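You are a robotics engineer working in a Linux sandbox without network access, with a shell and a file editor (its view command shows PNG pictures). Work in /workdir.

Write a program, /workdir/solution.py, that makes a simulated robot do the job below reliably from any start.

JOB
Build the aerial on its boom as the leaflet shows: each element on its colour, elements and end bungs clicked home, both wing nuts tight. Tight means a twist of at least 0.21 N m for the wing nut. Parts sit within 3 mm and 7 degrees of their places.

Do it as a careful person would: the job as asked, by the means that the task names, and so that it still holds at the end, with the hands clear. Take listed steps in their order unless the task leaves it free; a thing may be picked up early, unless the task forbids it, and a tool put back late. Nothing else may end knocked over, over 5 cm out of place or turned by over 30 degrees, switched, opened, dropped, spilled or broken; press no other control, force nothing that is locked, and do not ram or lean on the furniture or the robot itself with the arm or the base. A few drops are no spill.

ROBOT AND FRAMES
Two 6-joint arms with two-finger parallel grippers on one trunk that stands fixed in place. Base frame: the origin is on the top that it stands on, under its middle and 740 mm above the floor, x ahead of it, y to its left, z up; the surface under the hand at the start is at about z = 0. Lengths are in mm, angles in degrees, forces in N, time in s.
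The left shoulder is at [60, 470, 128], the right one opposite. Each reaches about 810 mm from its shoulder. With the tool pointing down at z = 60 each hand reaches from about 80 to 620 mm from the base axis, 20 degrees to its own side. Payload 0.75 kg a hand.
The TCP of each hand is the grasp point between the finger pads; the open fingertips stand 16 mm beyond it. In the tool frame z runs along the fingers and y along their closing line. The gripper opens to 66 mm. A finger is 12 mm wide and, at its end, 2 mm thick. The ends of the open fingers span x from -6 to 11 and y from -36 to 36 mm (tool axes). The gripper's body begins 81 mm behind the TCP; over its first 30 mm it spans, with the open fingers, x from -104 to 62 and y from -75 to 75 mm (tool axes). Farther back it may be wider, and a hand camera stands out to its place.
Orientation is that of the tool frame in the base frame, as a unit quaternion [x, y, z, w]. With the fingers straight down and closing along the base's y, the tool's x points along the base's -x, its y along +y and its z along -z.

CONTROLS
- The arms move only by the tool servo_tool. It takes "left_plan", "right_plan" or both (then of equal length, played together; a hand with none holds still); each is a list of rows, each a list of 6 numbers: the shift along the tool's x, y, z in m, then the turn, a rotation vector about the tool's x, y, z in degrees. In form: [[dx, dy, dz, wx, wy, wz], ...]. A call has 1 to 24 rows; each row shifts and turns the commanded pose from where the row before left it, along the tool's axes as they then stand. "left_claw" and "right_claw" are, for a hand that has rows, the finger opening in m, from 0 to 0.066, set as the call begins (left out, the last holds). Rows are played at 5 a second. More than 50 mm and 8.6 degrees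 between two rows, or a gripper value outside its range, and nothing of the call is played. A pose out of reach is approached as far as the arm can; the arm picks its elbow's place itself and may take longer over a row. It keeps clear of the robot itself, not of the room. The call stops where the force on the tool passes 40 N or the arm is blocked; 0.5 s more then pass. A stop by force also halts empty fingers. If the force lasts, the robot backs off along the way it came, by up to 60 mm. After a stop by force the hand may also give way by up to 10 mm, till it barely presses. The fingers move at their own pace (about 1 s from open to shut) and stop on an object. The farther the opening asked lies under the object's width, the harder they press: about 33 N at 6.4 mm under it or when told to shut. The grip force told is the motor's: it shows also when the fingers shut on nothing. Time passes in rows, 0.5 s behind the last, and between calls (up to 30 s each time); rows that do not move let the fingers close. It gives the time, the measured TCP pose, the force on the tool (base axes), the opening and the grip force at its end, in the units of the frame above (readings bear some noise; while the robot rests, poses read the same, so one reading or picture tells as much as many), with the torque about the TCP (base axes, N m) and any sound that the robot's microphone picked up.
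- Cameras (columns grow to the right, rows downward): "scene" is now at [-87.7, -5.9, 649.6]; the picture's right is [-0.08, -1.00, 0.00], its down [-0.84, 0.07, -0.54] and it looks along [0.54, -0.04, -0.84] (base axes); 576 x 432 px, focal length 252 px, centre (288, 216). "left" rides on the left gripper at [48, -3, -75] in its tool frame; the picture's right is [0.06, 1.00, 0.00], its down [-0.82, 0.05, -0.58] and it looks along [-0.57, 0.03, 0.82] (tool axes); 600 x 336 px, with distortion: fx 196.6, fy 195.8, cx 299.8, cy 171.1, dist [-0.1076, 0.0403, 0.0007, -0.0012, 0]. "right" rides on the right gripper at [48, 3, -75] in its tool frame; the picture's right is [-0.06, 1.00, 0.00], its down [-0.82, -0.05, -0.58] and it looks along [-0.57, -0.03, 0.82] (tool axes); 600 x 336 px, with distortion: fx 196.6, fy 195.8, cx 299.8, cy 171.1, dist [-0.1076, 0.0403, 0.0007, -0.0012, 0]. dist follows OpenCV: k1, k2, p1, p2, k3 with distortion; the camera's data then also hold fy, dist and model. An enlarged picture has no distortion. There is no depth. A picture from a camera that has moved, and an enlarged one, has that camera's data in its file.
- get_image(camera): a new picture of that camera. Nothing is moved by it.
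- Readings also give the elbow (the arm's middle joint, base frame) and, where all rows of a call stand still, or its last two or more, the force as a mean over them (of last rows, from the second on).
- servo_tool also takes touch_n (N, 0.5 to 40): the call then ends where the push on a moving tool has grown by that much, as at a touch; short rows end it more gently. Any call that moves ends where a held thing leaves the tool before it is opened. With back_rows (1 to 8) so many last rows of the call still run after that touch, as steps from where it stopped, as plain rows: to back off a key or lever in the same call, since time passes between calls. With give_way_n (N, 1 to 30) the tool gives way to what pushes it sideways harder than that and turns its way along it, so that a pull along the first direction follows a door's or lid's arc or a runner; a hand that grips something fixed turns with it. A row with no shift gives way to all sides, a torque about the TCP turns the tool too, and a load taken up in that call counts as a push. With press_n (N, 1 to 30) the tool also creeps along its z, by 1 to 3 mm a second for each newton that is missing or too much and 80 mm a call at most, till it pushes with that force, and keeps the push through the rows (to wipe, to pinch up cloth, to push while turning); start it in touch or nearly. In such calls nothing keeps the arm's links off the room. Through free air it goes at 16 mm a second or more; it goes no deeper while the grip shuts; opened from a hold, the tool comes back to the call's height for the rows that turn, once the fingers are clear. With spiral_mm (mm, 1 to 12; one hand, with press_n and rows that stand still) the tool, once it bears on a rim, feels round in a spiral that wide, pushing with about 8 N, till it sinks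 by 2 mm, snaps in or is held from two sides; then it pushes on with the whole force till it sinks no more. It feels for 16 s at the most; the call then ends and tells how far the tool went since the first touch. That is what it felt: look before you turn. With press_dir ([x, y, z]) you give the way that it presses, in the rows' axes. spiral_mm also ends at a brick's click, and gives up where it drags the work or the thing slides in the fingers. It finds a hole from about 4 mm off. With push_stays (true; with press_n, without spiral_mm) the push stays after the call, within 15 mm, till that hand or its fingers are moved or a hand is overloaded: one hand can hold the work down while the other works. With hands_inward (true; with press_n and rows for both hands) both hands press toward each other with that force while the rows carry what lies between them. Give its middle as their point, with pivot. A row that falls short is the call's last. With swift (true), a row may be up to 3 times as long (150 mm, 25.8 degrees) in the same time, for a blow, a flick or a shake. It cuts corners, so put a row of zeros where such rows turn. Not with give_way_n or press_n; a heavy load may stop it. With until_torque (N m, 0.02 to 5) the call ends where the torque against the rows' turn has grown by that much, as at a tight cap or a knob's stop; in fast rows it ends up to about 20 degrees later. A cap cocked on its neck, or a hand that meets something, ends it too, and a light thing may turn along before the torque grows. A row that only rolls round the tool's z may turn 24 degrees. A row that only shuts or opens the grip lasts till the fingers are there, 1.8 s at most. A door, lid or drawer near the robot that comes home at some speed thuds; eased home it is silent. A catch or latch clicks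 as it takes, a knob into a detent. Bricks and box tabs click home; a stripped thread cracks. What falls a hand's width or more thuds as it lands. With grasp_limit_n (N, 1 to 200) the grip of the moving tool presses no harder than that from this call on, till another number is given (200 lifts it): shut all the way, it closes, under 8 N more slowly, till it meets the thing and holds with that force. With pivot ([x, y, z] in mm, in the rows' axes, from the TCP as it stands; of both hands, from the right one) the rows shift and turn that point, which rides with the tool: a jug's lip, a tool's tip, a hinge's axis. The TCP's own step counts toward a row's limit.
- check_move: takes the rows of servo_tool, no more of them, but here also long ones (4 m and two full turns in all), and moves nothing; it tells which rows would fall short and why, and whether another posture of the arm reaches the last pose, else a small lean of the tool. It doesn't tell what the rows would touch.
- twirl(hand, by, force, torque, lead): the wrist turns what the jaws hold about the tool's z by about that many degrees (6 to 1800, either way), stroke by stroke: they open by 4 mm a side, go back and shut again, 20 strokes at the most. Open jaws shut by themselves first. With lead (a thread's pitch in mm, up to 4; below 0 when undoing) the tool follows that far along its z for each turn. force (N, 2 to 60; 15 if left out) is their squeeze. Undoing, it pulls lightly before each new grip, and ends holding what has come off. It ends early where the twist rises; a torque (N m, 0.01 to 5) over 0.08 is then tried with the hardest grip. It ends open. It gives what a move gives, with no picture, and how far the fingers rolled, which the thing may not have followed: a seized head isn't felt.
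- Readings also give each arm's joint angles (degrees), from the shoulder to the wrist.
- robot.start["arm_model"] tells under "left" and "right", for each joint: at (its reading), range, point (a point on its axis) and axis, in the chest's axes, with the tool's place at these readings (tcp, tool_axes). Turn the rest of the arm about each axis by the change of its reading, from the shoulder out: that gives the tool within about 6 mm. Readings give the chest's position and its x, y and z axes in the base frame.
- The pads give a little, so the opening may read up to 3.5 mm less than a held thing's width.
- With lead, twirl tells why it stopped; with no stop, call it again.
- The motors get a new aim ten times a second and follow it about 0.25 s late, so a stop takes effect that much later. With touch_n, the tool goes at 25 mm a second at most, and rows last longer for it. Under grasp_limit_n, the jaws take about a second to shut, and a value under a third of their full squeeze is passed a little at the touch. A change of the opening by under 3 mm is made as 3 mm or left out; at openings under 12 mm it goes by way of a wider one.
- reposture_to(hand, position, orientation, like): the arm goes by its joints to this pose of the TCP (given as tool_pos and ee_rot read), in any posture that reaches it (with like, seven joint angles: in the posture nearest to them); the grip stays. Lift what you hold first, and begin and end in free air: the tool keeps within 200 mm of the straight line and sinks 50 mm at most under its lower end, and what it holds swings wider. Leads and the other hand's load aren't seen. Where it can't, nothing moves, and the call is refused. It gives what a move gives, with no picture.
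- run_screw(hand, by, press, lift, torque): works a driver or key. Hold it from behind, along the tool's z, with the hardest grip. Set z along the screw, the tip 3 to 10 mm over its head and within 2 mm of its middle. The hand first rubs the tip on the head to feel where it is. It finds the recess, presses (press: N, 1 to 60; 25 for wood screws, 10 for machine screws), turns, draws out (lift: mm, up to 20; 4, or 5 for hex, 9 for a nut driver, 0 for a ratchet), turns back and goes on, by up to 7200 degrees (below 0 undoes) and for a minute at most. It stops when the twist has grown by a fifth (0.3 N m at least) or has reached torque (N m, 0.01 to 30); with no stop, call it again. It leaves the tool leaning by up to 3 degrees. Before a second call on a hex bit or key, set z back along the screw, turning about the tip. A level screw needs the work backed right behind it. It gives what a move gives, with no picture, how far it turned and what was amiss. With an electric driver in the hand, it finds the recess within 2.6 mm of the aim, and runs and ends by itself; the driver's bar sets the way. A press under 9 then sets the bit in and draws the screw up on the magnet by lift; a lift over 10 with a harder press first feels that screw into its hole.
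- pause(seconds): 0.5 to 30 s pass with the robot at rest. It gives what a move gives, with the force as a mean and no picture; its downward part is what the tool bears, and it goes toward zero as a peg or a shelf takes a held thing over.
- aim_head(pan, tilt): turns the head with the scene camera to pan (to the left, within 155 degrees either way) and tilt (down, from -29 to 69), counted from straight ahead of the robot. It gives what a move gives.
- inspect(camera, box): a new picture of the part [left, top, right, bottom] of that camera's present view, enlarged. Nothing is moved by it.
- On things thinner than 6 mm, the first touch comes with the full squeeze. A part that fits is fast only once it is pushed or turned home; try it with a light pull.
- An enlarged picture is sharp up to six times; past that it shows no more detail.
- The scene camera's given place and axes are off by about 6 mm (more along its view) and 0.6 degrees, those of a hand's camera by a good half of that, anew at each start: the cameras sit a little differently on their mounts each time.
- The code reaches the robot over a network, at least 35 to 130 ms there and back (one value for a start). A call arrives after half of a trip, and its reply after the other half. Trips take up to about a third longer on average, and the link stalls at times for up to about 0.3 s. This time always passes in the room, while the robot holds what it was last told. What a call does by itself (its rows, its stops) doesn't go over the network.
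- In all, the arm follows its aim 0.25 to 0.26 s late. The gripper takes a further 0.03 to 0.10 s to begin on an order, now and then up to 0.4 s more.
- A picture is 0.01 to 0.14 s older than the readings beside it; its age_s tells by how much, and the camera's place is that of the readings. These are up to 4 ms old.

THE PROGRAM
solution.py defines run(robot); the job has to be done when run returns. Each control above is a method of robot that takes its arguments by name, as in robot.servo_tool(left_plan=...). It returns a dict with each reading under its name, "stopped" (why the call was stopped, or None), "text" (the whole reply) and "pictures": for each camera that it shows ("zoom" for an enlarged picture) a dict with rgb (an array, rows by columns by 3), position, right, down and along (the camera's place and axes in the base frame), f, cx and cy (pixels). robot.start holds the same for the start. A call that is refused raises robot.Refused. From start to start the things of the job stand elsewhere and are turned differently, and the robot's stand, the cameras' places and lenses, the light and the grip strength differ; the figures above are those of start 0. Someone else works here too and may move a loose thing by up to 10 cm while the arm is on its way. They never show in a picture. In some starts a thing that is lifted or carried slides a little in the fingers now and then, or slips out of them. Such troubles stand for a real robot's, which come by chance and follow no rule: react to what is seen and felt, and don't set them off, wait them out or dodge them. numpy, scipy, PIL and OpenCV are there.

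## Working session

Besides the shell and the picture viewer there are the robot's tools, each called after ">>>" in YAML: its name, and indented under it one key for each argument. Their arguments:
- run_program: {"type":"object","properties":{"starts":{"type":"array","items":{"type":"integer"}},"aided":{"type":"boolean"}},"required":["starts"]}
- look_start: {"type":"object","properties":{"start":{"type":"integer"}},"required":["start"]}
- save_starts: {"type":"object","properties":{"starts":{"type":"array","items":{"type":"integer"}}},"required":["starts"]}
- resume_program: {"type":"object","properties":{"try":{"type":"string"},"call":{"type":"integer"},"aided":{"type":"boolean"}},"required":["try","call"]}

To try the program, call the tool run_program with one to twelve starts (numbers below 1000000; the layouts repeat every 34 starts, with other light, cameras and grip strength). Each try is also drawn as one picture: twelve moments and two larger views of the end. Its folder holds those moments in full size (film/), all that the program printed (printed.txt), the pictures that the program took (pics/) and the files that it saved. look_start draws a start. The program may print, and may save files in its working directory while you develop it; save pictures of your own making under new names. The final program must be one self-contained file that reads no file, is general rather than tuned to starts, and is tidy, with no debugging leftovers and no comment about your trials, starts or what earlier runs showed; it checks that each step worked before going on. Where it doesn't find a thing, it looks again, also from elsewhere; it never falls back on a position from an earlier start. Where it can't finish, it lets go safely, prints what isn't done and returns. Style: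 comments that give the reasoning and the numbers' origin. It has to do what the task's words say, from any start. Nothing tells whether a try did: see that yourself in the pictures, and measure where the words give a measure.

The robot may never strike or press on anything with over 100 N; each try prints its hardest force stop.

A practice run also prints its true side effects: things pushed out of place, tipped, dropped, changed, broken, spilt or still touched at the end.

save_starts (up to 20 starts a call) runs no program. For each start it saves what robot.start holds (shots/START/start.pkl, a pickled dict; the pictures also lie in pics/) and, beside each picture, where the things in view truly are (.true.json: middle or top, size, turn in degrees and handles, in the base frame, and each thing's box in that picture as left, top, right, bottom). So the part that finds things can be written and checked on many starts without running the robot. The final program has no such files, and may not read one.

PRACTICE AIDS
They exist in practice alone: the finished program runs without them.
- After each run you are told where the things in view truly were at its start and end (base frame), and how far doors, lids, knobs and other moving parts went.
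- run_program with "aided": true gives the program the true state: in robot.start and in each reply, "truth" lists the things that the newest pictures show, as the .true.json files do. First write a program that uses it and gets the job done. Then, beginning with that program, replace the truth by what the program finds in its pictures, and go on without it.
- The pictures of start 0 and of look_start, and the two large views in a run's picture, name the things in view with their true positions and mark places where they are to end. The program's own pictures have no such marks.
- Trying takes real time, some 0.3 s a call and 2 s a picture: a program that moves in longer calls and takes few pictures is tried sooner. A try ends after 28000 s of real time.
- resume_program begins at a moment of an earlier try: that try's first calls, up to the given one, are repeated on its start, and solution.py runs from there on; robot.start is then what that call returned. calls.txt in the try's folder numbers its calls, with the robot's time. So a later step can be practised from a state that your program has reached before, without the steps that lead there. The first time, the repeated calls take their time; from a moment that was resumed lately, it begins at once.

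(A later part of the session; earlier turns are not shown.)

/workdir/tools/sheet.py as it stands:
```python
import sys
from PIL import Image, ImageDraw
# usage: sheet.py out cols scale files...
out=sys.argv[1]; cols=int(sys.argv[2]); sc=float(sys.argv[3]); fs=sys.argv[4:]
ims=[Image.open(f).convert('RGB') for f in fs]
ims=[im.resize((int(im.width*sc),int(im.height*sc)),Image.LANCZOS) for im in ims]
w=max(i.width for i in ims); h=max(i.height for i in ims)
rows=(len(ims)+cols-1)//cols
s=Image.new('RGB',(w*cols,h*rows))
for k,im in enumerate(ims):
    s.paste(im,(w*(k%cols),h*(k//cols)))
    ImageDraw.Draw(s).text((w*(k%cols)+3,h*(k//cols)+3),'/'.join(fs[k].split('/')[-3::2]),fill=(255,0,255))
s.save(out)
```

```bash
cd /workdir && for r in runs/040_start* runs/043_start*; do echo "== $r"; awk '/^  in \[/{p=1} p&&/^  (in|push) /{print; next} {p=0}' $r/printed.txt | cut -c1-170; done | sed 's/  */ /g' | head -190
```

```text
== runs/040_start16
 in [-0.4 -9.65 -0.1 -0.53 0.33 -0.34]
 push 4 [ 0.46 -7.63 0.94 -0.7 0.15 -0.27] [-0.11 1.28 -1.09 0.07 0.25 0.16] [ -6.92 -18.36 -1.05] [-1.31 8.84 1.39] False
 push 10 [ 0.44 -7.24 1.02 -0.62 0.23 -0.28] [-0.01 1.68 -1.19 -0.01 0.32 0.32] [ -9.75 -28.04 -0.69] [-2.96 18.1 -0.35] False
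 push 15 [ 0.5 -6.04 1.18 -0.45 0.21 -0.6 ] [ 0.08 2.27 -1.2 0.15 0.33 0.32] [ -7.85 -32.03 1.23] [-0.54 22.92 0.63] False
 push 20 [ 0.65 5.4 4.79 1.34 -0.28 -0.75] [ 0.09 0.67 -1.28 -0.34 0.47 0.65] [ -4.95 -28.97 4.66] [-0.16 25.9 -0.62] False
 push 24 [-0.11 9.69 4.7 2.24 -0.19 -0.83] [-0.88 -1.44 -0.66 -0.92 0.69 0.81] [ -1.17 -27.34 0.38] [ 0.28 28.14 -3.28] False
 push 27 [-0.34 10.58 4.96 2.4 -0.18 -0.75] [-1.16 -4.62 -0.05 -1.56 0.5 0.81] [ -1.59 -29.41 -0.22] [ 1.87 27.83 -2.45] False
 push 30 [-0.71 12.77 5.36 2.81 -0.11 -1.07] [-1.23 -6.71 0.36 -2.05 0.48 0.82] [ 0.11 -30.63 0.31] [ 3.65 28.32 -4.42] False
 in [-0.67 -7.84 -1.64 -0.13 0.34 -0.2 ]
 push 4 [ 0.82 -3.32 0.83 -0.14 -0.2 -0.22] [-0.11 0.69 0.1 0.08 0.09 0.24] [ -2.23 -10.75 -1.01] [-1.46 9.71 -0.13] False
 push 10 [ 0.8 -2.12 1.79 0.03 -0.21 -0.15] [-0.41 0.49 0.31 -0.02 0.32 0.24] [ -4.8 -17.03 -1.8 ] [-3.08 17.89 -0.44] False
 push 15 [ 1.02 -1.33 1.98 0.01 -0.26 0.09] [-0.5 -0.71 0.22 -0.34 0.31 0.41] [ -5.91 -25.22 -1.4 ] [-0.82 18.59 -0.06] False
 push 20 [ 1. -1.23 2.07 0.1 -0.16 0.02] [-0.37 -3.21 1.24 -0.99 0.44 0.57] [ -4.86 -33.26 3.57] [ 0.05 23.57 -3.63] True
 in [-0.08 8.61 1.27 0.15 -0.43 0.21]
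 push 4 [ 0.24 4.13 3.11 0.14 -0.26 0.2 ] [-0. -0.3 -0.2 0. 0. 0. ] [-7.42 15.91 -0.93] [-0.23 -7.61 1.79] False
 push 10 [ 0.27 0.71 3.16 -0.2 0.22 0.52] [-0.02 -0.41 -0.12 0.08 0.09 0. ] [-6.64 20.09 -2.43] [ -3.36 -16.79 -2.07] False
 push 15 [ 0.18 -0.97 3.46 -0.36 0.05 0.36] [-0.05 -0.33 -0.06 0.23 0.26 0. ] [-6.69 26.64 -1.35] [ -0.56 -21.18 -0.18] True
== runs/040_start19
 in [-1.13 -9.13 -2.82 -0.42 0.31 -0.06]
 push 4 [ 0.22 -5.43 -0.76 -0.26 0.13 -0.8 ] [ 0.39 0.71 0.19 -0. 0.16 0.17] [ -1.93 -14.29 -1.77] [-4.77 12.65 -0.52] False
 push 10 [ 0.04 -1.24 -0.34 0.55 0.3 -0.96] [0.29 1.01 0.78 0.08 0.24 0.33] [ -1.22 -18.57 -0.49] [-6.27 23.02 -2.56] False
 push 15 [ 0.14 -0.04 0.45 0.63 0.22 -0.72] [ 0.39 0.82 0.97 -0. 0.32 0.34] [ -2.19 -26.34 -1.93] [-4.35 25.92 -0.99] True
 in [1.01 9. 0.13 0.55 0.03 0.35]
 push 4 [ 0.23 4.46 1. 0.23 0.02 -0.13] [ 0.03 -0.8 0.11 -0.16 -0.01 -0.16] [-4.47 16.57 -1.03] [-3.01 -9.65 3.99] False
 push 10 [ 0.24 0.67 1.43 -0.35 0.25 0.29] [ 0.1 -1.02 0.19 -0.01 0.17 -0.08] [-4.06 19.93 -1.91] [ -4.57 -18.5 3.36] True
== runs/040_start8
 in [-0.24 -9.02 1. -0.24 0.13 -0.15]
 push 4 [ 0.09 -3.29 1.39 -0.39 0.16 -0.23] [-0.18 1.35 -0.02 0.17 0.32 0.09] [ -4.65 -17.4 2.98] [-1.82 10.25 1.23] False
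 push 10 [ 0.09 -2.89 1.4 -0.31 0.08 -0.14] [-0.28 1.55 -0.02 0.17 0.32 0.09] [ -4.04 -23.67 2.95] [-0.92 18.14 1.34] False
 push 15 [-0.09 0.61 1.16 0.43 -0.01 -0.64] [-0.38 1.37 0.06 0.18 0.48 0.25] [ -1.52 -26.7 0.4 ] [-1.33 25.62 1.82] True
 in [-0.92 8.16 -1.6 0.38 0.28 0.05]
 push 4 [0.18 3.48 0.69 0.29 0.02 0.31] [ 0.32 -1.2 0.39 -0. 0.15 0. ] [-3.3 14.94 -2.54] [ -1.14 -11.19 3.27] False
 push 10 [-0.05 1.4 1.73 -0.03 0.18 0.32] [ 0.33 -1.3 0.58 -0.09 0.23 -0.08] [-3.1 20.83 -3.93] [ -2.9 -20.44 6.67] False
 push 15 [-0.3 -1.22 2.2 -0.45 0.1 0.56] [ 0.25 -1.1 0.71 0.08 0.39 0. ] [-1.14 24.98 -1.48] [ -2.5 -25.92 3.1 ] True
== runs/040_start9
 in [-0.22 -8.09 -0.33 -0.32 0.19 -0.32]
 push 4 [ 1.11 -4.72 0.49 -0.14 -0.13 -0.32] [ 0.42 -0.09 0.32 0.08 -0.08 0.01] [ -3.86 -12.74 -2.04] [-0.63 9.09 6.33] False
 push 10 [ 0.87 -2.54 1.55 0.18 0.03 -0.49] [0.51 0.72 0.45 0.25 0.08 0.09] [ -4.34 -19.9 -2.78] [-3.7 20.18 2.48] False
 push 15 [-0. 1.15 2.53 0.67 0.04 -0.33] [ 0.48 0.32 0.6 -0. 0.17 -0.16] [ -2.75 -25.29 -2.32] [-1.07 22.67 7.6 ] True
 in [-0.69 8.58 1.69 0.32 -0.12 -0. ]
 push 4 [ 0.7 2.69 1.98 -0.17 -0.15 0.32] [-0.15 -1.63 0.36 -0.33 0.32 -0.17] [-5.63 13.54 -1.84] [-1.91 -9.7 1.43] False
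 push 10 [ 0.7 0.09 2.22 -0.49 -0.01 0.8 ] [-0.15 -1.64 0.35 -0.18 0.48 -0.17] [-3.1 17.55 -1.97] [ -2.03 -16.9 5.08] False
 push 15 [ 0.41 -1.73 2.55 -0.82 -0.01 0.47] [-0.15 -1.55 0.45 -0.02 0.48 -0.17] [-2.09 23.46 -0.87] [ -2.22 -24.33 0.95] True
== runs/043_start37
 in [ 0.29 -9.68 1.4 -0.1 0.08 -0.16]
 push 4 [ 0.53 -9.1 1.52 -0.79 -0.15 -0.3 ] [ 0.1 0.3 -0.1 0. 0. -0. ] [ -5.47 -21.18 -1.44] [ 1.84 4.85 12.49] False
 push 10 [ 0.61 -8.87 1.58 -0.95 0.01 -0.3 ] [ 0.19 0.5 -0.11 -0.08 0.08 -0. ] [ -7.02 -29.1 -0.23] [-2. 17.49 7.44] False
 push 15 [ 0.81 -8.67 1.58 -0.95 0.02 -0.37] [ 0.49 0.8 -0.01 -0.08 0.08 -0. ] [ -5.96 -35.28 -1.37] [-2.61 24.96 6.69] False
 in [ 1.09 -8.44 0.13 -0.09 0.15 -0.19]
 push 4 [ 0.16 -4.84 0.7 -0.38 0.02 -0.02] [ 0.08 0.79 -1.2 0. -0. 0.16] [ -3.72 -12.64 -1.87] [0.78 6.23 1.22] False
 push 10 [ 0.17 -3.55 1.13 -0.14 0.11 -0.35] [ 0.08 0.79 -1.3 -0. 0.16 0.16] [ -4.9 -19.55 -2.64] [-1.47 16.42 -0.14] False
 push 15 [ 0.07 0.45 1.33 0.36 -0.18 -0.36] [ 0.07 0.69 -1.31 -0.08 0.08 0.32] [ -4.04 -24.67 0.13] [-0.45 22.15 -1.1 ] True
 in [ 0.51 5.91 -1.94 0.12 0.08 0.11]
 push 4 [ 1.04 2.62 0.65 -0.12 -0.17 0.18] [-0.07 0.2 -0.09 0.07 0.24 0. ] [-1.21 10.49 -0.71] [-0.49 -8.39 1.65] False
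 push 10 [ 1.14 2.22 1.06 -0.12 -0.02 0.27] [ 0.28 -0.21 -0.07 0.22 0.39 -0. ] [-3.3 18.89 -0.43] [ -1.36 -16.26 0.31] False
 push 15 [ 1.05 2.22 1.16 -0.12 -0.01 0.11] [ 0.39 -0.81 -0.17 0.22 0.39 -0.25] [-2.52 25.48 -0.72] [ -0.21 -23.08 0.3 ] False
 push 20 [ 0.64 1.62 1.15 -0.29 0.15 0.2 ] [ 0.31 -1.02 -0.26 0.3 0.47 -0.25] [-0.7 30.33 -0.66] [ -0.11 -29.11 0.28] False
 push 24 [-0.07 -0.18 1.24 -0.7 0.37 0.53] [-0.73 0.68 -0.18 0.69 0.73 -0.59] [-2.41 32.36 -1.35] [ 0.4 -30.17 -0.09] False
 push 27 [-0.17 -1.68 1.62 -1.1 0.43 0.7 ] [-0.59 2.57 0.41 1.09 0.82 -0.67] [ 1.02 32.02 -0.28] [ 0.98 -31.42 -1.49] False
 push 30 [-0.19 -3.49 1.59 -1.59 0.4 1.18] [-0.52 4.96 1.33 1.65 0.92 -0.76] [ 1.05 33.81 -1.5 ] [ 0.52 -31.99 -1.91] False
 in [ 1.04 7.3 -0.28 0.2 0.02 0.14]
 push 4 [ 1.37 3.41 2.11 -0.12 -0.15 0.31] [ 0.62 -0.81 0.2 -0. -0. -0.16] [-2.17 11.85 -1.12] [ -1.41 -10.19 0.05] False
 push 10 [ 1.48 2.21 2.8 -0.36 -0.24 0.31] [ 0.63 -0.71 0.19 -0.01 0.16 -0.16] [-0.59 16.6 -0.08] [ -1.77 -17.47 -0.68] False
 push 15 [ 0.68 0.1 2.98 -0.77 -0. 0.39] [-0.35 0.89 0.26 0.32 0.17 -0.25] [-2.25 23.74 -1.07] [ 0.48 -21.64 0.09] True
== runs/043_start38
 in [ 1.22 -10.97 0.23 -0.32 -0.13 -0.23]
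 push 4 [ 1.31 -8.93 0.69 -0.79 0.24 -0.37] [ 0.07 2.17 -0.49 0.08 0.24 0.16] [ -8.76 -23.27 1.62] [-3.69 12.02 1.35] False
 push 10 [ 1.42 -8.6 0.71 -0.78 0.4 -0.37] [ 0.16 2.46 -0.67 0.07 0.4 0.16] [ -7.72 -30.79 -1.47] [-4.91 20.65 1.28] False
 push 15 [ 1.54 -8.28 0.64 -0.69 0.47 -0.54] [ 0.35 3.06 -0.58 0.07 0.4 0.16] [ -7.76 -35.67 -2.31] [-4.2 26.8 1.47] False
 in [-0.59 -8.98 -0.28 -0.38 -0.05 -0.23]
 push 4 [ 0.2 -3.68 1.84 0.04 -0.1 -0.44] [0.36 1.48 0.33 0.32 0.33 0.15] [ -5.32 -13.35 -1.05] [-3.09 10.64 0.35] False
 push 10 [ 0.23 -2.06 2.01 0.21 0.06 -0.43] [0.46 1.48 0.33 0.24 0.41 0.15] [ -4.06 -18.84 -2.89] [-5.04 18.63 6.93] False
 push 15 [-0.56 0.85 2.2 0.54 0.07 -0.68] [0.27 1.16 0.35 0.07 0.57 0.31] [ -2.11 -25.94 -1.73] [-5.31 26.07 3.51] True
 in [ 0.83 9.01 -3.43 0.43 0.65 0.48]
 push 4 [-0.44 4.55 -2.15 0.53 0.26 0.32] [ 0.01 -0.78 -1.52 -0.08 0.07 0.07] [-3.04 14.22 -1.1 ] [-2.97 -9.47 0.37] False
 push 10 [ 0.08 2.76 -1.23 0.36 0.26 0.32] [ 0.14 -1.17 -1.49 0. 0.14 -0.02] [-3.89 21.09 -3.17] [ -3.5 -18.39 0.88] False
 push 15 [-0.07 -0.44 0.11 -0.12 0.26 0.31] [ 0.19 -1.04 -1.53 0.17 0.3 -0.18] [-2.51 26.52 -2.08] [ -1.89 -23.74 -0.35] True
== runs/043_start41
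 in [-0.29 -9.1 -3.08 -0.55 0.11 -0.01]
 push 4 [ 0.41 -8.61 -1.12 -1.11 0.36 -0.08] [0.1 0.2 0.1 0. 0. 0. ] [ -3.81 -19.36 -4.85] [-1.3 9.57 9.38] False
 push 10 [ 0.61 -8.21 -1.02 -1.11 0.36 -0.08] [0.2 0.3 0.2 0. 0. 0. ] [ -5.37 -28.49 -3.44] [-1.7 17.96 8.36] False
 push 15 [ 0.82 -5.47 0.58 -0.54 0.6 -0.48] [0.68 0.78 0.21 0. 0.01 0.08] [ -5.34 -30.01 -0.45] [-0.58 22.82 4.2 ] False
 push 20 [ 1.55 2.82 3.66 1.08 0.26 -0.63] [ 0.46 0.07 0. -0.4 0.28 -0.01] [ -1.48 -27.85 2.35] [ 1.59 26.21 3.78] False
 push 24 [ 0.5 6.49 3.65 1.47 0.17 -0.79] [-0.17 -2.35 0.04 -0.98 0.38 0.13] [ -0.48 -28.81 -0.64] [ 1.65 27.53 2.12] False
 push 27 [ 0.21 7.19 3.85 1.64 0.16 -0.79] [-0.21 -3.47 0.17 -1.22 0.3 0.28] [ -0.53 -32.29 -1.21] [ 3.32 27.9 0.65] False
 push 30 [ 0.53 8.19 4.32 1.88 0.08 -0.62] [-0.02 -5.29 0.46 -1.64 0.4 0.36] [ 1.37 -33.18 0.04] [ 4.94 29.84 -2.36] False
 in [-0.86 -8.41 -2.25 -0.66 0.23 -0.16]
 push 4 [ 1.09 -4.41 0.9 -0.09 0.14 -0.31] [ 0.07 0.2 0.38 -0.08 0.08 0.16] [ -2.51 -13.76 -2.47] [-1.13 9.51 5.57] False
 push 10 [ 2. -3.21 1.49 0.08 0.14 -0.39] [ 0.37 0.19 0.88 -0.07 0.08 0.25] [ -0.87 -18.52 -1.68] [-2.72 18.25 4.28] False
 push 15 [ 0.95 0.89 2.17 0.72 0.13 -0.63] [ 0.21 -0.31 1.04 -0.24 0.25 0.49] [ -1.42 -22.65 -1.78] [-1.62 22.99 3.62] True
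 in [1.76 9.06 0.65 0.32 0.03 0.04]
 push 4 [ 1.37 6.64 0.58 0.58 -0.12 0.38] [ 0.56 -2.39 0.21 -0.48 0.17 -0.16] [-3.4 18.37 -0.17] [ -1.87 -13.94 3.88] False
 push 10 [ 2.23 5.9 1.02 0.41 -0.27 0.37] [ 0.85 -2.77 0.22 -0.47 0.34 -0.15] [-3.09 27.56 -2.22] [ -1.96 -20.96 5.27] False
 push 15 [ 2.2 5.59 1.11 0.33 -0.19 0.53] [ 0.94 -2.87 0.22 -0.47 0.34 -0.15] [-2.51 31.62 -0.81] [ -2.87 -27.78 2.93] False
 push 20 [-0.34 -3.38 1.56 -1.31 0. 1.05] [-0.22 0.06 1.06 0.26 0.57 -0.31] [-1.68 29.44 -0.8 ] [ -0.41 -28.89 1.61] False
 push 24 [ 0.28 -7.81 3.69 -1.88 -0.07 0.89] [-0.17 3.35 1.14 0.9 0.4 -0.31] [-1.94 30.33 -1.02] [ 0.62 -27.36 2.19] False
 push 27 [-0.23 -9.74 3.69 -2.29 0.01 1.29] [-0.44 4.75 1.95 1.23 0.39 -0.31] [-1.44 30.71 0.19] [ 1.57 -30.14 -1.07] False
 push 30 [ -0.67 -11.54 4.22 -2.53 0.09 1.28] [-0.33 5.87 2.36 1.56 0.55 -0.47] [-0.51 32.6 0.12] [ 2.95 -30.78 -1.86] False
 in [-0.35 5.42 2.69 -0.02 -0.07 -0.01]
 push 4 [-0.58 -4.76 4.17 -1.25 -0.82 0.2 ] [-0.4 0.3 0.12 -0.08 0.08 0. ] [-2.34 1.82 -0.17] [ 2.45 -0.96 0. ] False
 push 10 [ -2.79 -12.53 5.51 -2.14 -0.74 0.02] [-0.25 3.72 0.72 0.82 0.15 -0.08] [-2.74 2. -0.5 ] [ 3.58 -4.8 -1.67] False
 push 15 [ -2.41 -12.33 5.82 -2.14 -0.58 0.19] [-0.15 4.02 1.12 0.82 0.15 -0.07] [-3.55 11.76 0.09] [ 1.97 -14.45 -3.4 ] False
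 push 20 [ -1.94 -12.26 6.1 -2.23 -0.66 0.43] [-0.03 4.31 1.41 0.89 0.07 -0.24] [-2.17 16.94 1.12] [ 2.6 -18.57 -3.25] False
 push 24 [ -1.59 -12.2 6.16 -2.39 -0.64 0.34] [ 0.16 4.54 1.64 0.98 0.32 -0.31] [-2.12 22.34 1.22] [ 2.69 -24.97 -3.06] False
 push 27 [ -1.48 -12.24 6.22 -2.64 -0.54 0.5 ] [ 0.27 4.63 1.82 1.06 0.23 -0.4 ] [-2.18 26.06 1.11] [ 3.99 -26.41 -2.09] False
 push 30 [ -1.24 -12.47 6.39 -2.81 -0.36 0.58] [ 0.07 4.84 1.93 1.14 0.31 -0.56] [-4.08 30.65 0.64] [ 4.99 -28.38 -3.29] False
== runs/043_start42
 in [ 0.02 -7.09 0.25 -0.46 0.09 -0.17]
 push 4 [ 1.48 -3.12 1.82 0.19 -0.38 -0.17] [0.52 1.13 0.09 0.17 0.16 0.25] [ -2.49 -14.09 -1.43] [ 0.04 11.27 0. ] False
 push 10 [ 0.42 -0.3 2.28 0.68 -0.22 -0.5 ] [0.02 0.82 0.19 0.17 0.16 0.25] [ -1.07 -16.41 -0.53] [-0.55 14.53 -0.54] False
 push 15 [ 0.15 0.7 2.5 0.92 -0.14 -0.34] [-0.11 0.52 -0.01 -0.08 0.08 0.4 ] [ -1.37 -25.47 -0.55] [ 0.28 23.41 0.05] True
 in [-0.1 7.5 -0.28 0.22 0.27 0.31]
 push 4 [ 0.39 3.7 0.63 0.2 -0.06 -0.18] [ 0.01 -0.2 0.41 0.08 0.07 0.08] [-3.51 14.93 -2.75] [-0.34 -8.56 5.36] False
 push 10 [ 0.24 0.87 1.01 -0.05 -0.14 -0.01] [ 0.01 -0.3 0.51 0.08 0.07 0.08] [-2.28 18.12 -3.39] [ -1.02 -17.39 6.86] False
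 push 15 [-0.02 -1.23 1.46 -0.46 -0.05 0.15] [-0.09 -0.3 0.51 0.08 0.08 0.08] [-0.9 24.54 -2.21] [ -0.45 -22.32 5.98] True
== runs/043_start43
 in [ 0.35 -7.27 -1.07 -0.3 0.16 0.05]
 push 4 [ 0.14 -4.16 0.92 -0.13 0.16 -0.12] [-0.1 0.3 0.1 -0. 0. -0. ] [ -5.75 -14.42 -3.11] [-3.31 10.44 -0.12] False
 push 10 [ 0.08 -0.05 1.59 0.53 0. -0.62] [-0.13 0.31 0.18 -0.08 0.25 -0. ] [ -2.95 -17.72 -1.64] [-3.57 16.89 -1.7 ] True
 in [-0.67 7.35 -0.67 0.11 0.02 0.39]
 push 4 [0.13 3.11 1.23 0.12 0.16 0.17] [ 0.22 -1.3 0.18 -0.25 0.08 0. ] [-3.62 11.03 -1.53] [-2.13 -9.4 0.89] False
 push 10 [ 0.14 1.21 1.7 -0.04 0.15 0.17] [ 0.52 -1.42 0.37 -0.09 0.24 -0. ] [-4.7 17.94 -1.19] [ -2.32 -16.69 -0.76] False
 push 15 [ 0.03 -2.41 2.68 -0.61 0.06 0.33] [ 0.12 -1.15 0.56 0.15 0.48 -0.01] [-0.44 21.48 0.3 ] [ -1.08 -21. 1.05] True
== runs/043_start44
 in [ 0.6 -8.94 1.02 -0.57 0.02 -0.25]
 push 4 [ 1.13 -3.39 1.9 0.16 -0.2 -0.16] [0.39 1.27 0.22 0.15 0.33 0.31] [ -2.65 -12.68 -1.23] [-2.96 11.19 -0.04] False
 push 10 [ 0.99 1.23 2.17 0.54 -0.43 -0.49] [0.4 1.16 0.13 0.06 0.41 0.31] [ -1.17 -16.08 -0.49] [-0.97 14.67 0.07] True
 in [-0.82 4.74 4.7 -0.32 -0.32 -0.18]
 push 4 [ 0.37 0.77 6.33 -0.55 -0.55 -0.03] [-0.09 0.26 -0.52 -0.1 -0.08 -0.25] [-4.22 10.24 1.87] [ 0.14 -6. 0.18] False
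 push 10 [ 1.18 0.28 6.34 -0.63 -0.63 0.13] [ 0.21 -0.2 -0.5 -0.01 0. -0.33] [-3.03 17.38 -0.08] [ 0.28 -14.34 -0.04] False
 push 15 [ 1.4 -0.02 6.36 -0.71 -0.55 0.29] [ 0.32 -0.48 -0.48 0.08 0.08 -0.4 ] [-3.87 24.34 0.29] [ -0.29 -21.47 -0.66] False
 push 20 [ 1.41 -0.73 6.37 -0.8 -0.47 0.29] [ 0.52 -0.85 -0.45 0.16 0.16 -0.49] [-4.12 31.3 0.14] [ 0.76 -27.44 -0.38] False
 push 24 [ 1.64 -0.85 6.51 -0.97 -0.32 0.29] [ 0.35 -0.32 -0.42 0.4 0.25 -0.65] [-4.17 35.29 -0.79] [ 1.39 -30.78 -0.14] False
 push 27 [ 1.26 -1.85 6.64 -1.21 -0.24 0.61] [ 0.41 1.51 -0.47 0.81 0.33 -0.97] [-2.34 34.83 0.39] [ 2.24 -31.33 -0.32] False
 push 30 [ 0.74 -4.16 6.63 -1.86 -0.1 0.94] [ 0.36 2.65 -0.12 1.22 0.42 -0.97] [-2.2 35.97 0.5 ] [ 4.03 -33.23 -2.54] False
 in [-0.05 6.11 -0.34 0.15 0.08 -0.08]
 push 4 [-2.97 -6.04 3.76 -0.8 -0.38 -0.09] [-1.23 2.83 0.07 0.48 0.17 0. ] [-2.72 2.24 -0.21] [ 1.26 -1.35 0.11] False
 push 10 [-2. -5.95 3.81 -1.21 -0.32 0.07] [-0.91 3.22 0.65 0.65 0.01 0. ] [-3.1 12.79 -1. ] [ 0.78 -10.16 -0.07] False
 push 15 [-1.7 -5.85 4.02 -1.21 -0.32 0.07] [-0.7 3.36 0.7 0.81 0.17 -0.16] [-0.55 17.73 0.49] [ 0.77 -17.82 -1.13] False
 push 20 [-1.6 -5.95 4.22 -1.21 -0.32 0.23] [-0.49 3.46 0.7 0.81 0.17 -0.32] [-2.02 24.72 -0.14] [ 1.46 -23.07 -0.49] False
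 push 24 [-1.5 -6.17 4.13 -1.22 -0.16 0.22] [-0.49 3.38 0.82 0.89 0.25 -0.48] [-0.47 29.84 0.56] [ -0.32 -30.16 -1.04] False
 push 27 [-1.58 -6.36 4.03 -1.29 -0.24 0.07] [-0.46 3.81 0.85 1.14 0.33 -0.48] [-1.52 33.19 -0.09] [ 3.01 -31.01 -0.15] False
 push 30 [-2.34 -7.68 4.2 -1.7 -0.01 0.47] [-0.6 5.66 0.93 1.63 0.5 -0.8 ] [-1.47 34.19 -0.51] [ 2.47 -31.91 -0.89] False
 in [ 1.46 5.25 5.07 -0.54 -0.53 0.38]
 push 4 [-2.53 -7.04 6.17 -1.34 -0.51 -0.11] [-0.82 2.82 -0.04 0.57 0.08 0. ] [-3.08 2.96 -0.17] [ 1.35 -1.92 0.13] False
 push 10 [-2.72 -9.14 6.8 -1.5 -0.51 -0.28] [-0.6 3.61 0.15 0.64 0.01 -0.08] [-3.05 9.39 0.63] [ 1.4 -10.68 -1.42] False
 push 15 [-2.31 -8.94 6.9 -1.51 -0.51 -0.45] [-0.39 3.81 0.35 0.64 0.01 -0.24] [-3.07 17.88 -0.07] [ -0.44 -17.72 -0.38] False
 push 20 [-2. -8.75 6.92 -1.59 -0.44 -0.45] [-0.17 3.89 0.43 1.06 0.25 -0.32] [-3.08 23.68 0.29] [ 2.7 -21.83 -0.18] False
 push 24 [-1.78 -8.65 6.83 -1.67 -0.36 -0.12] [ 0.04 4.13 0.38 1.23 0.41 -0.4 ] [-1.19 28.09 0.5 ] [ 0.22 -29.35 -0.76] False
 push 27 [-1.64 -8.57 6.76 -1.85 -0.22 -0.45] [ 0.04 4.23 0.48 1.23 0.41 -0.39] [-2.06 32.39 0.16] [ 0.95 -32.25 -0.4 ] False
 push 30 [-2.21 -9.49 6.81 -2.1 0.02 -0.13] [-0.02 4.93 0.59 1.38 0.42 -0.72] [-2.32 34.19 0.1 ] [ 1.67 -32.75 0.17] False
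== runs/043_start48
 in [-0.94 -7.66 -2.44 -0.54 0.57 0.13]
 push 4 [-0.31 -3.24 -1.21 -0.28 0.19 -0.6 ] [-0.02 1.34 -1.15 0.09 0.24 0.08] [ 0.22 -10.22 -2.17] [-1.21 8.88 0.53] False
 push 10 [ 0. -1.04 -0.58 0.13 0.12 -0.85] [-0.02 1.34 -0.85 0.09 0.24 0.08] [ -0.44 -16.75 -1.87] [-2.92 18.43 -0.52] False
 push 15 [ 0. 1.16 -0.25 0.38 0.05 -0.61] [-0.13 0.64 -0.96 -0.24 0.24 0.15] [ -0.03 -23.02 -1.46] [ 1.07 18.59 2.17] True
 in [ 2.18 9.95 2.46 0.22 -0.12 0.12]
 push 4 [ 2.06 6.86 2.69 0.59 -0.21 0.29] [ 0.11 -2.69 -0.17 -0.41 0.23 -0.24] [-6.58 21.14 0.17] [ -1.11 -12.01 0.2 ] False
 push 10 [ 2.17 5.79 2.86 0.44 -0.04 0.22] [-0.08 -3.99 -0.28 -0.5 0.31 -0.31] [-5.14 26.98 -0.41] [ -2.19 -23.21 -1.28] False
 push 15 [1.97 5.31 2.92 0.28 0.12 0.31] [ 0.03 -4.19 -0.38 -0.5 0.31 -0.31] [-2.38 30.77 -0.31] [ -1.77 -27.51 0.07] False
 in [ 1.41 8.62 -0.18 0.56 0.12 -0. ]
 push 4 [0.29 3.96 1.62 0.37 0.11 0.51] [ 0.12 -1.7 0.07 -0.17 0.16 -0.16] [-6.04 14.9 -1.47] [-2.2 -9.8 0.04] False
 push 10 [0.39 2.56 1.91 0.05 0.11 0.51] [ 0.12 -1.8 -0.13 -0.17 0.15 -0.16] [-6.29 22.5 -2.43] [ -1.02 -17.53 -0.1 ] False
 push 15 [ 0.11 -1.26 3.12 -0.53 0.02 0.68] [ 0.14 -1.7 0.08 -0.09 0.24 -0.24] [-4.61 25.21 -2.42] [ -1.7 -24.07 6.89] True
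== runs/043_start53
 in [-0.12 -8.88 -1.46 -0.56 0.18 -0.06]
 push 4 [-0.31 -4.68 -0.59 -0.32 0.08 -0.23] [-0.19 1.11 -0.28 0.24 0.08 0.08] [ -3.81 -13.09 -2.64] [-0.03 6.68 1.84] False
 push 10 [-0.48 -0.06 0.13 0.5 0.1 -0.55] [-0.19 1.21 -0.08 0.24 0.08 0.08] [ -2.96 -16.52 -1.71] [-4.04 19.41 -1.63] True
 in [ 0.72 6.77 6.32 -0.29 -0.53 0.03]
 push 4 [ 1.72 5.86 6.63 -0.13 -0.54 0.36] [ 0.23 -0.8 0.12 -0.24 -0.09 0.08] [-7.05 19.41 4.33] [-0.37 -7.85 3.7 ] False
 push 10 [ 1.94 5.48 6.62 0.19 -0.22 0.3 ] [ 0.12 -1.1 0.11 -0.16 -0. 0.08] [-8.46 27.78 4.21] [ -2.29 -17.58 1.13] False
 push 15 [ 1.93 5.39 6.5 0.11 -0.14 0.47] [ 0.11 -1.11 0.1 -0.09 0.08 -0. ] [-5.85 32.25 3.82] [ -1.59 -23.68 3.14] False
 push 20 [ 1.79 3.49 6.45 -0.38 -0.15 0.63] [-0.12 -0.93 0.17 0.15 0.33 -0.32] [-3.37 33.94 1.5 ] [ -1.37 -29.49 0.54] False
 push 24 [ 1.34 0.51 6.45 -1.18 0.01 0.63] [-0.68 0.66 0.22 0.64 0.51 -0.4 ] [-1.52 32.42 0.64] [ 0.14 -30.09 -0.03] False
 push 27 [ 1.41 -1.69 7.09 -1.59 0.08 0.97] [-0.69 1.66 0.51 0.8 0.51 -0.73] [-2.51 34.72 -0.81] [ 0.49 -30.04 1.64] False
 push 30 [ 0.36 -4.17 7.29 -2.32 0.31 1.22] [-1.2 4.96 0.73 1.61 0.69 -0.72] [-1.47 34.19 0.35] [ 2.49 -31.04 -1.98] False
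 in [ 0.69 5.05 1.76 -0.14 0.11 0.12]
 push 4 [-1.84 -3.82 4.76 -0.97 -0.23 0.05] [-1.22 1.68 0.18 0.24 0.24 -0.08] [-2.86 7. 0.2 ] [-1.12 -5.19 0.19] False
 push 10 [-1.54 -3.83 4.86 -0.97 -0.23 0.05] [-0.93 1.67 0.36 0.32 0.33 -0.08] [-1.91 13.78 0.03] [ -2.55 -13.98 -0.5 ] False
 push 15 [-0.94 -3.72 4.86 -0.96 -0.23 0.05] [-0.54 1.67 0.36 0.32 0.33 -0.08] [-3.49 22.51 0.3 ] [ -1. -19.75 0.06] False
 push 20 [-1.04 -3.81 4.84 -0.96 -0.07 0.13] [-0.47 1.67 0.33 0.56 0.42 -0.32] [-4.15 29.83 0.19] [ -1.39 -27.4 -0.39] False
 push 24 [-1.96 -4.9 5.09 -1.29 0.09 0.14] [-1. 2.25 0.2 0.8 0.67 -0.56] [-2.58 31.86 -0.1 ] [ -0.3 -29.75 -0.21] False
 push 27 [-2.79 -6.27 5.42 -1.61 0.4 0.31] [-0.95 4.06 0.37 1.21 0.6 -0.48] [-1.46 32.75 -0.21] [ -0.42 -30.03 -0.01] False
 push 30 [-2.73 -9.08 5.35 -2.34 0.32 0.31] [-1.31 6.44 1.01 1.77 0.85 -0.8 ] [ 2.03 31.36 1.24] [ -0.17 -31.66 -1.45] False
 in [ 1.57 9.04 3.69 0.2 -0.26 0.24]
 push 4 [ 0.36 3.4 3.84 0.19 -0.28 0.26] [ 0.8 -1.09 0.4 0. -0.16 -0.16] [-7.97 19.04 -2.47] [-0.36 -8.72 8.32] False
 push 10 [ 0.06 2. 3.92 0.11 -0.2 0.18] [ 0.8 -1.09 0.4 0. -0.16 -0. ] [-4.31 23.12 -2.09] [ -2.2 -16.63 6.29] False
 push 15 [ 0.21 -1.4 4.73 -0.7 -0.21 0.5 ] [ 0.78 -1.11 0.58 0.16 0.01 -0. ] [-4.61 28.11 -1.38] [ -2.8 -24.67 6.27] True
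```

```bash
cd /workdir && python3 tools/sheet.py /tmp/s.png 3 0.8 runs/043_start41/v043.jpg runs/043_start41/v044.jpg runs/043_start41/v045.jpg runs/043_start41/v076.jpg runs/043_start41/v077.jpg runs/043_start41/v078.jpg runs/043_start41/v081.jpg runs/043_start41/v082.jpg runs/043_start41/v092.jpg && cat src/40_view.py
```

```text
# ---------------------------------------------------------------------------------------------
# Seeing: a shape's pose is found by laying its edges on the edges in a picture
# ---------------------------------------------------------------------------------------------

class View:
    """An enlarged picture (these have no distortion) with its camera."""

    def __init__(self, picture, blockers=()):
        self.rgb = np.asarray(picture["rgb"])
        self.size = np.array(self.rgb.shape[1::-1])
        self.focal = np.array([picture["f"], picture.get("fy", picture["f"])])
        self.centre = np.array([picture["cx"], picture["cy"]]) - 0.5    # in array indices
        axes = np.column_stack([picture[k] for k in ("right", "down", "along")])
        self.frame = shift(*picture["position"])
        self.frame[:3, :3] = Rotation.from_matrix(axes).as_matrix()
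        self.blockers = list(blockers)          # (shape, pose, margin) of what may be in the way
        self.slopes, self.masks = {}, None      # worked out when first needed

    @property
    def eye(self):
        return self.frame[:3, 3]

    def project(self, points):
        local = (np.asarray(points, float) - self.eye) @ self.frame[:3, :3]
        return self.centre + self.focal * local[..., :2] / np.maximum(local[..., 2:], 1e-3)

    def rays(self, pixels):
        flat = (np.asarray(pixels, float) - self.centre) / self.focal
        return np.concatenate([flat, np.ones_like(flat[..., :1])], -1) @ self.frame[:3, :3].T

    def on_plane(self, pixels, height):
        rays = self.rays(pixels)
        return self.eye + rays * (height - self.eye[2]) / np.minimum(rays[..., 2:], -1e-3)

    def scale(self, point):
        """Pixels to the mm at a point."""
        return self.focal[0] / max((point - self.eye) @ self.frame[:3, 2], 10.0)

    def shows(self, points, border=3):
        pixels = self.project(points)
        seen = ((pixels > border) & (pixels < self.size - 1 - border)).all(1)
        for shape, pose, margin in self.blockers:
            back = inv(pose)
            seen[seen] = ~shape.hides(carry(back, points[seen]), carry(back, self.eye), margin)
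        return seen

    def slope(self, blur):
        """Gradients along the columns and rows: three of colour, and one of brownness.

        Those of colour are taken over the local brightness, so edges on black parts count too."""
        if blur not in self.slopes:
            image = cv2.GaussianBlur(self.rgb.astype(np.float32), (0, 0), blur)
            grey = cv2.transform(image, np.full((1, 3), 1 / 3))
            level = cv2.GaussianBlur(grey, (0, 0), 3 * blur) + 25
            # Shadows change the grey level alone, so the two colour differences weigh more.
            mixed = cv2.transform(image, np.array([[.33, .33, .33], [1.2, -1.2, 0], [.7, .7, -1.4]]))
            layers = cv2.merge([mixed, (image[..., 0] - image[..., 2]) / (grey + 25)])
            gain = cv2.merge([1 / level] * 3 + [np.ones_like(level)])
            self.slopes[blur] = [cv2.Sobel(layers, cv2.CV_32F, *d, scale=blur / 8) * gain
                                 for d in ((1, 0), (0, 1))]
        return self.slopes[blur]


def framing(lens, camera, points, widest=1.0):
    """The box for the closest picture that takes in these points, five times enlarged at most."""
    local = carry(inv(camera), points)
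    flat = local[:, :2] / np.maximum(local[:, 2:], 20)
    squares = np.minimum((flat ** 2).sum(1, keepdims=True), 2.0)
    k1, k2 = lens.get("dist", (0, 0))[:2]
    flat = flat * (1 + k1 * squares + k2 * squares ** 2)
    size = np.array(lens["rgb"].shape[1::-1])
    pixels = np.clip(flat * lens["f"] + (lens["cx"], lens["cy"]), 0, size)
    half = size / 2 * np.clip((np.ptp(pixels, axis=0) / size).max(), 1 / 5, widest)
    centre = np.clip((pixels.min(0) + pixels.max(0)) / 2, half, size - half)
    return [int(round(edge)) for edge in np.r_[centre - half, centre + half]]


class Outline:
    """The points of a shape's edges that a view should show, with their normals in the picture."""

    def __init__(self, view, shape, pose, spacing=4.0, limit=600):
        eye = carry(inv(pose), view.eye)
        distance = max(np.linalg.norm(np.clip(eye, shape.low, shape.high) - eye), 40.0)
        edge, share = shape.edge_points(eye, spacing * distance / view.focal[0])
        a, b = shape.corners[shape.ends[edge]].transpose(1, 0, 2)
        points = a + share[:, None] * (b - a)
        keep = np.flatnonzero(view.shows(carry(pose, points)))
        stride = len(keep) // (2 * limit) + 1
        keep = keep[::stride]
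        keep = keep[~shape.hides(points[keep], eye)]
        self.view, self.edge, self.share, self.points = view, edge[keep], share[keep], points[keep]
        self.shape, self.pose, self.glossy = shape, pose, shape.glossy[self.edge]
        self.pixels = view.project(carry(pose, self.points))
        run = (b - a)[keep] / np.linalg.norm((b - a)[keep], axis=1)[:, None]
        tangent = view.project(carry(pose, self.points + 0.1 * run)) - self.pixels
        self.normals = tangent[:, ::-1] * [1, -1] / (np.linalg.norm(tangent, axis=1)[:, None] + 1e-9)
        # Edges that fall together in the picture, as those of a face seen edge on, count as one.
        crowd = cKDTree(self.pixels).query_ball_point(self.pixels, spacing / 2, return_length=True)
        self.counts, self.stride = 1 / crowd, stride

    def __len__(self):
        return len(self.points)

    def sureness(self):
        """How surely each point shows. A crease may lie between two faces that are lit alike,
        and from close by a rod mirrors the table out to its outline."""
        view, back = self.view, inv(self.pose)
        beside = np.vstack([self.pixels + 2 * side * self.normals for side in SIDES])
        covered = self.shape.hides(carry(back, view.eye + 2000 * view.rays(beside)),
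                                   carry(back, view.eye), 0.0)
        scale = view.scale(carry(self.pose, self.points.mean(0)))
        return (self.stride * self.counts * np.where(covered.reshape(2, -1).all(0), 0.4, 1.0)
                * np.where(self.glossy, min(1.0, scale ** -1.5), 1.0))

    def contrast(self, pixels, blur):
        """How strong an edge runs the way of each point's own, at a row of pixels for each point.

        Also how far to trust it: a rod's highlights look like edges, but its true outline is
        told from them by the change from brown to grey."""
        u, v = (np.ascontiguousarray(pixels[..., k], np.float32) for k in (0, 1))
        du, dv = (cv2.remap(g, u, v, cv2.INTER_LINEAR) for g in self.view.slope(blur))
        nu, nv = (self.normals[:, k, None, None].astype(np.float32) for k in (0, 1))
        across, along = du * nu + dv * nv, du * nv - dv * nu
        across, along, brown = (np.sqrt(np.einsum("ijk,ijk->ij", g, g))
                                for g in (across[..., :3], along[..., :3], across[..., 3:]))
        trust = np.where(self.glossy[:, None], 0.15 + 0.85 * edge_weight(1.5 * brown), 1.0)
        return np.maximum(across - 1.5 * along, 0), trust

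    def edges_near(self, reach, blur):
        """For each point the four strongest edges on its normal: their offsets and weights."""
        steps = np.arange(-reach - 1, reach + 2)
        line = self.pixels[:, None] + steps[:, None] * self.normals[:, None]
        profile, trust = self.contrast(line, blur)
        left, middle, right = profile[:, :-2], profile[:, 1:-1], profile[:, 2:]
        peaks = np.where((middle >= left) & (middle > right), middle, 0)
        offsets = steps[1:-1] + 0.5 * (left - right) / np.minimum(left - 2 * middle + right, -1e-6)
        weights = edge_weight(peaks) * trust[:, 1:-1]
        strongest = np.argsort(-weights, 1)[:, :4]
        return (np.take_along_axis(offsets, strongest, 1).clip(-reach, reach),
                np.take_along_axis(weights, strongest, 1))


def edge_weight(contrast):
    """0 for the grain of a picture (under 0.01), near 1 for any real border (over 0.06)."""
    return contrast ** 2 / (contrast ** 2 + 0.03 ** 2)


# `support` is the share of the shape's visible edges that the pictures bear out. `evidence` is
# their length beyond what chance gives, so it doesn't favour a pose that hides the shape. `weight`
# is what the pictures alone tell of the pose of its middle, as an inverse covariance.
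Fit = collections.namedtuple("Fit", "pose support evidence weight")
CHANCE = 0.3


def best(fits):
    return max(fits, key=lambda fit: fit.evidence)


def beats(fit, other, margin):
    return fit.evidence > other.evidence + margin * abs(other.evidence)


def refine(views, shape, pose, prior, spread, reaches=(10, 5, 3)):
    """Least squares on the edges, held to `prior` by `spread`: six deviations or a covariance."""
    pivot = shift(*shape.middle)
    stiffness = np.linalg.inv(spread if np.ndim(spread) == 2 else np.diag(np.square(spread)))
    for reach in reaches:
        lines = [o for o in (Outline(v, shape, pose) for v in views) if len(o)]
        if sum(map(len, lines)) < 12:
            return Fit(pose, 0.0, -99.0, np.zeros((6, 6)))
        found = [o.edges_near(reach, 1.0 if reach < 8 else 1.5) for o in lines]
        for width in np.geomspace(reach / 2, max(reach / 5, 0.7), 5):
            middle = pose @ pivot
            normal, pull = stiffness.copy(), stiffness @ gap(middle, prior @ pivot)
            votes = []
            for o, (offsets, weights) in zip(lines, found):
                points = carry(pose, o.points)
                moved = ((o.view.project(points) - o.pixels) * o.normals).sum(1)
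                misses = offsets - moved[:, None]
                fits = weights * np.exp(-0.5 * (misses / width) ** 2)
                pick = np.arange(len(o)), fits.argmax(1)
                local = (points - o.view.eye) @ o.view.frame[:3, :3]
                sideways = o.normals * o.view.focal / local[:, 2:]
                inward = -(sideways * local[:, :2]).sum(1) / local[:, 2]
                by_shift = np.column_stack([sideways, inward]) @ o.view.frame[:3, :3].T
                rates = np.hstack([by_shift, np.radians(np.cross(points - middle[:3, 3], by_shift))])
                # Neighbouring points err together: about ten of them count as one measurement.
                weighed = rates.T * fits[pick] * o.counts / (10 * width ** 2)
                normal += weighed @ rates
                pull += weighed @ misses[pick]
                votes.append((weights * np.exp(-0.5 * (misses / 1.2) ** 2)).max(1))
            pose = nudge(middle, np.linalg.solve(normal, pull)) @ inv(pivot)
    votes, sureness = np.concatenate(votes), np.concatenate([o.sureness() for o in lines])
    return Fit(pose, np.average(votes, weights=sureness), (votes - CHANCE) @ sureness,
               normal - stiffness)


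def slide(view, shape, pose, reach, count=1):
    """Moves a pose across the view to where its edges fit best, by up to `reach` mm (one number,
    or one for the columns and one for the rows).

    Gives up to `count` such places as (score, pose): parallel edges make for near ties."""
    outline = Outline(view, shape, pose, limit=150)
    if len(outline) < 8:
        return [(0.0, pose)]
    scale = view.scale(carry(pose, shape.middle))
    stride = max(2.0, np.max(reach) * scale / 22)
    lines = [np.arange(-n, n + 1) * stride for n in np.ceil(np.ones(2) * reach * scale / stride)]
    steps = np.stack(np.meshgrid(*lines), -1).reshape(-1, 2)
    blur = 1.5 if stride < 3 else 2.5 if stride < 6 else 4.0
    contrast, trust = outline.contrast(outline.pixels[:, None] + steps, blur)
    score = np.average(edge_weight(contrast / 2) * trust, 0, outline.counts).astype(np.float32)
    highest_near = cv2.dilate(score.reshape(len(lines[1]), -1), np.ones((7, 7))).ravel()
    peaks = np.flatnonzero(score >= highest_near)
    return [(score[k], shift(*view.frame[:3, :2] @ steps[k] / scale) @ pose)
            for k in peaks[np.argsort(-score[peaks])][:count]]


def locate(views, shape, guesses, reach, spread, keep=4, restarts=3):
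    """The best fit from any of the guessed poses, each up to `reach` mm off.

    `spread` gives the deviations that are left after sliding, or is a function of the pose."""
    view, middle = views[0], shift(*shape.middle)
    close = view.scale(carry(guesses[0], shape.middle)) > 3

    def best_of(poses, reaches):
        return best(refine(views, shape, pose, pose, spread(pose) if callable(spread) else spread,
                           reaches) for pose in poses)

    slid = [found for guess in guesses for found in slide(view, shape, guess, reach, 3)]
    fit = best_of([pose for _, pose in sorted(slid, key=lambda found: -found[0])[:keep]],
                  (16, 8, 4, 3) if close else (7, 5, 3, 2))
    # An edge may have caught on its neighbour; the true pose then lies a few mm to one side.
    for _ in range(restarts):
        level = min(guesses, key=lambda guess: apart(guess, fit.pose)[1]).copy() @ middle
        level[:3, 3] = carry(fit.pose, shape.middle)
        steps = ring((0, 0, 0), view.frame[:3, 2], 3.0, 6)
        other = best_of([shift(*step) @ fit.pose for step in steps] + [level @ inv(middle)],
                        (8, 4, 3) if close else (5, 3, 2))
        if not beats(other, fit, 0.03):
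            break
        fit = other
    return fit
```

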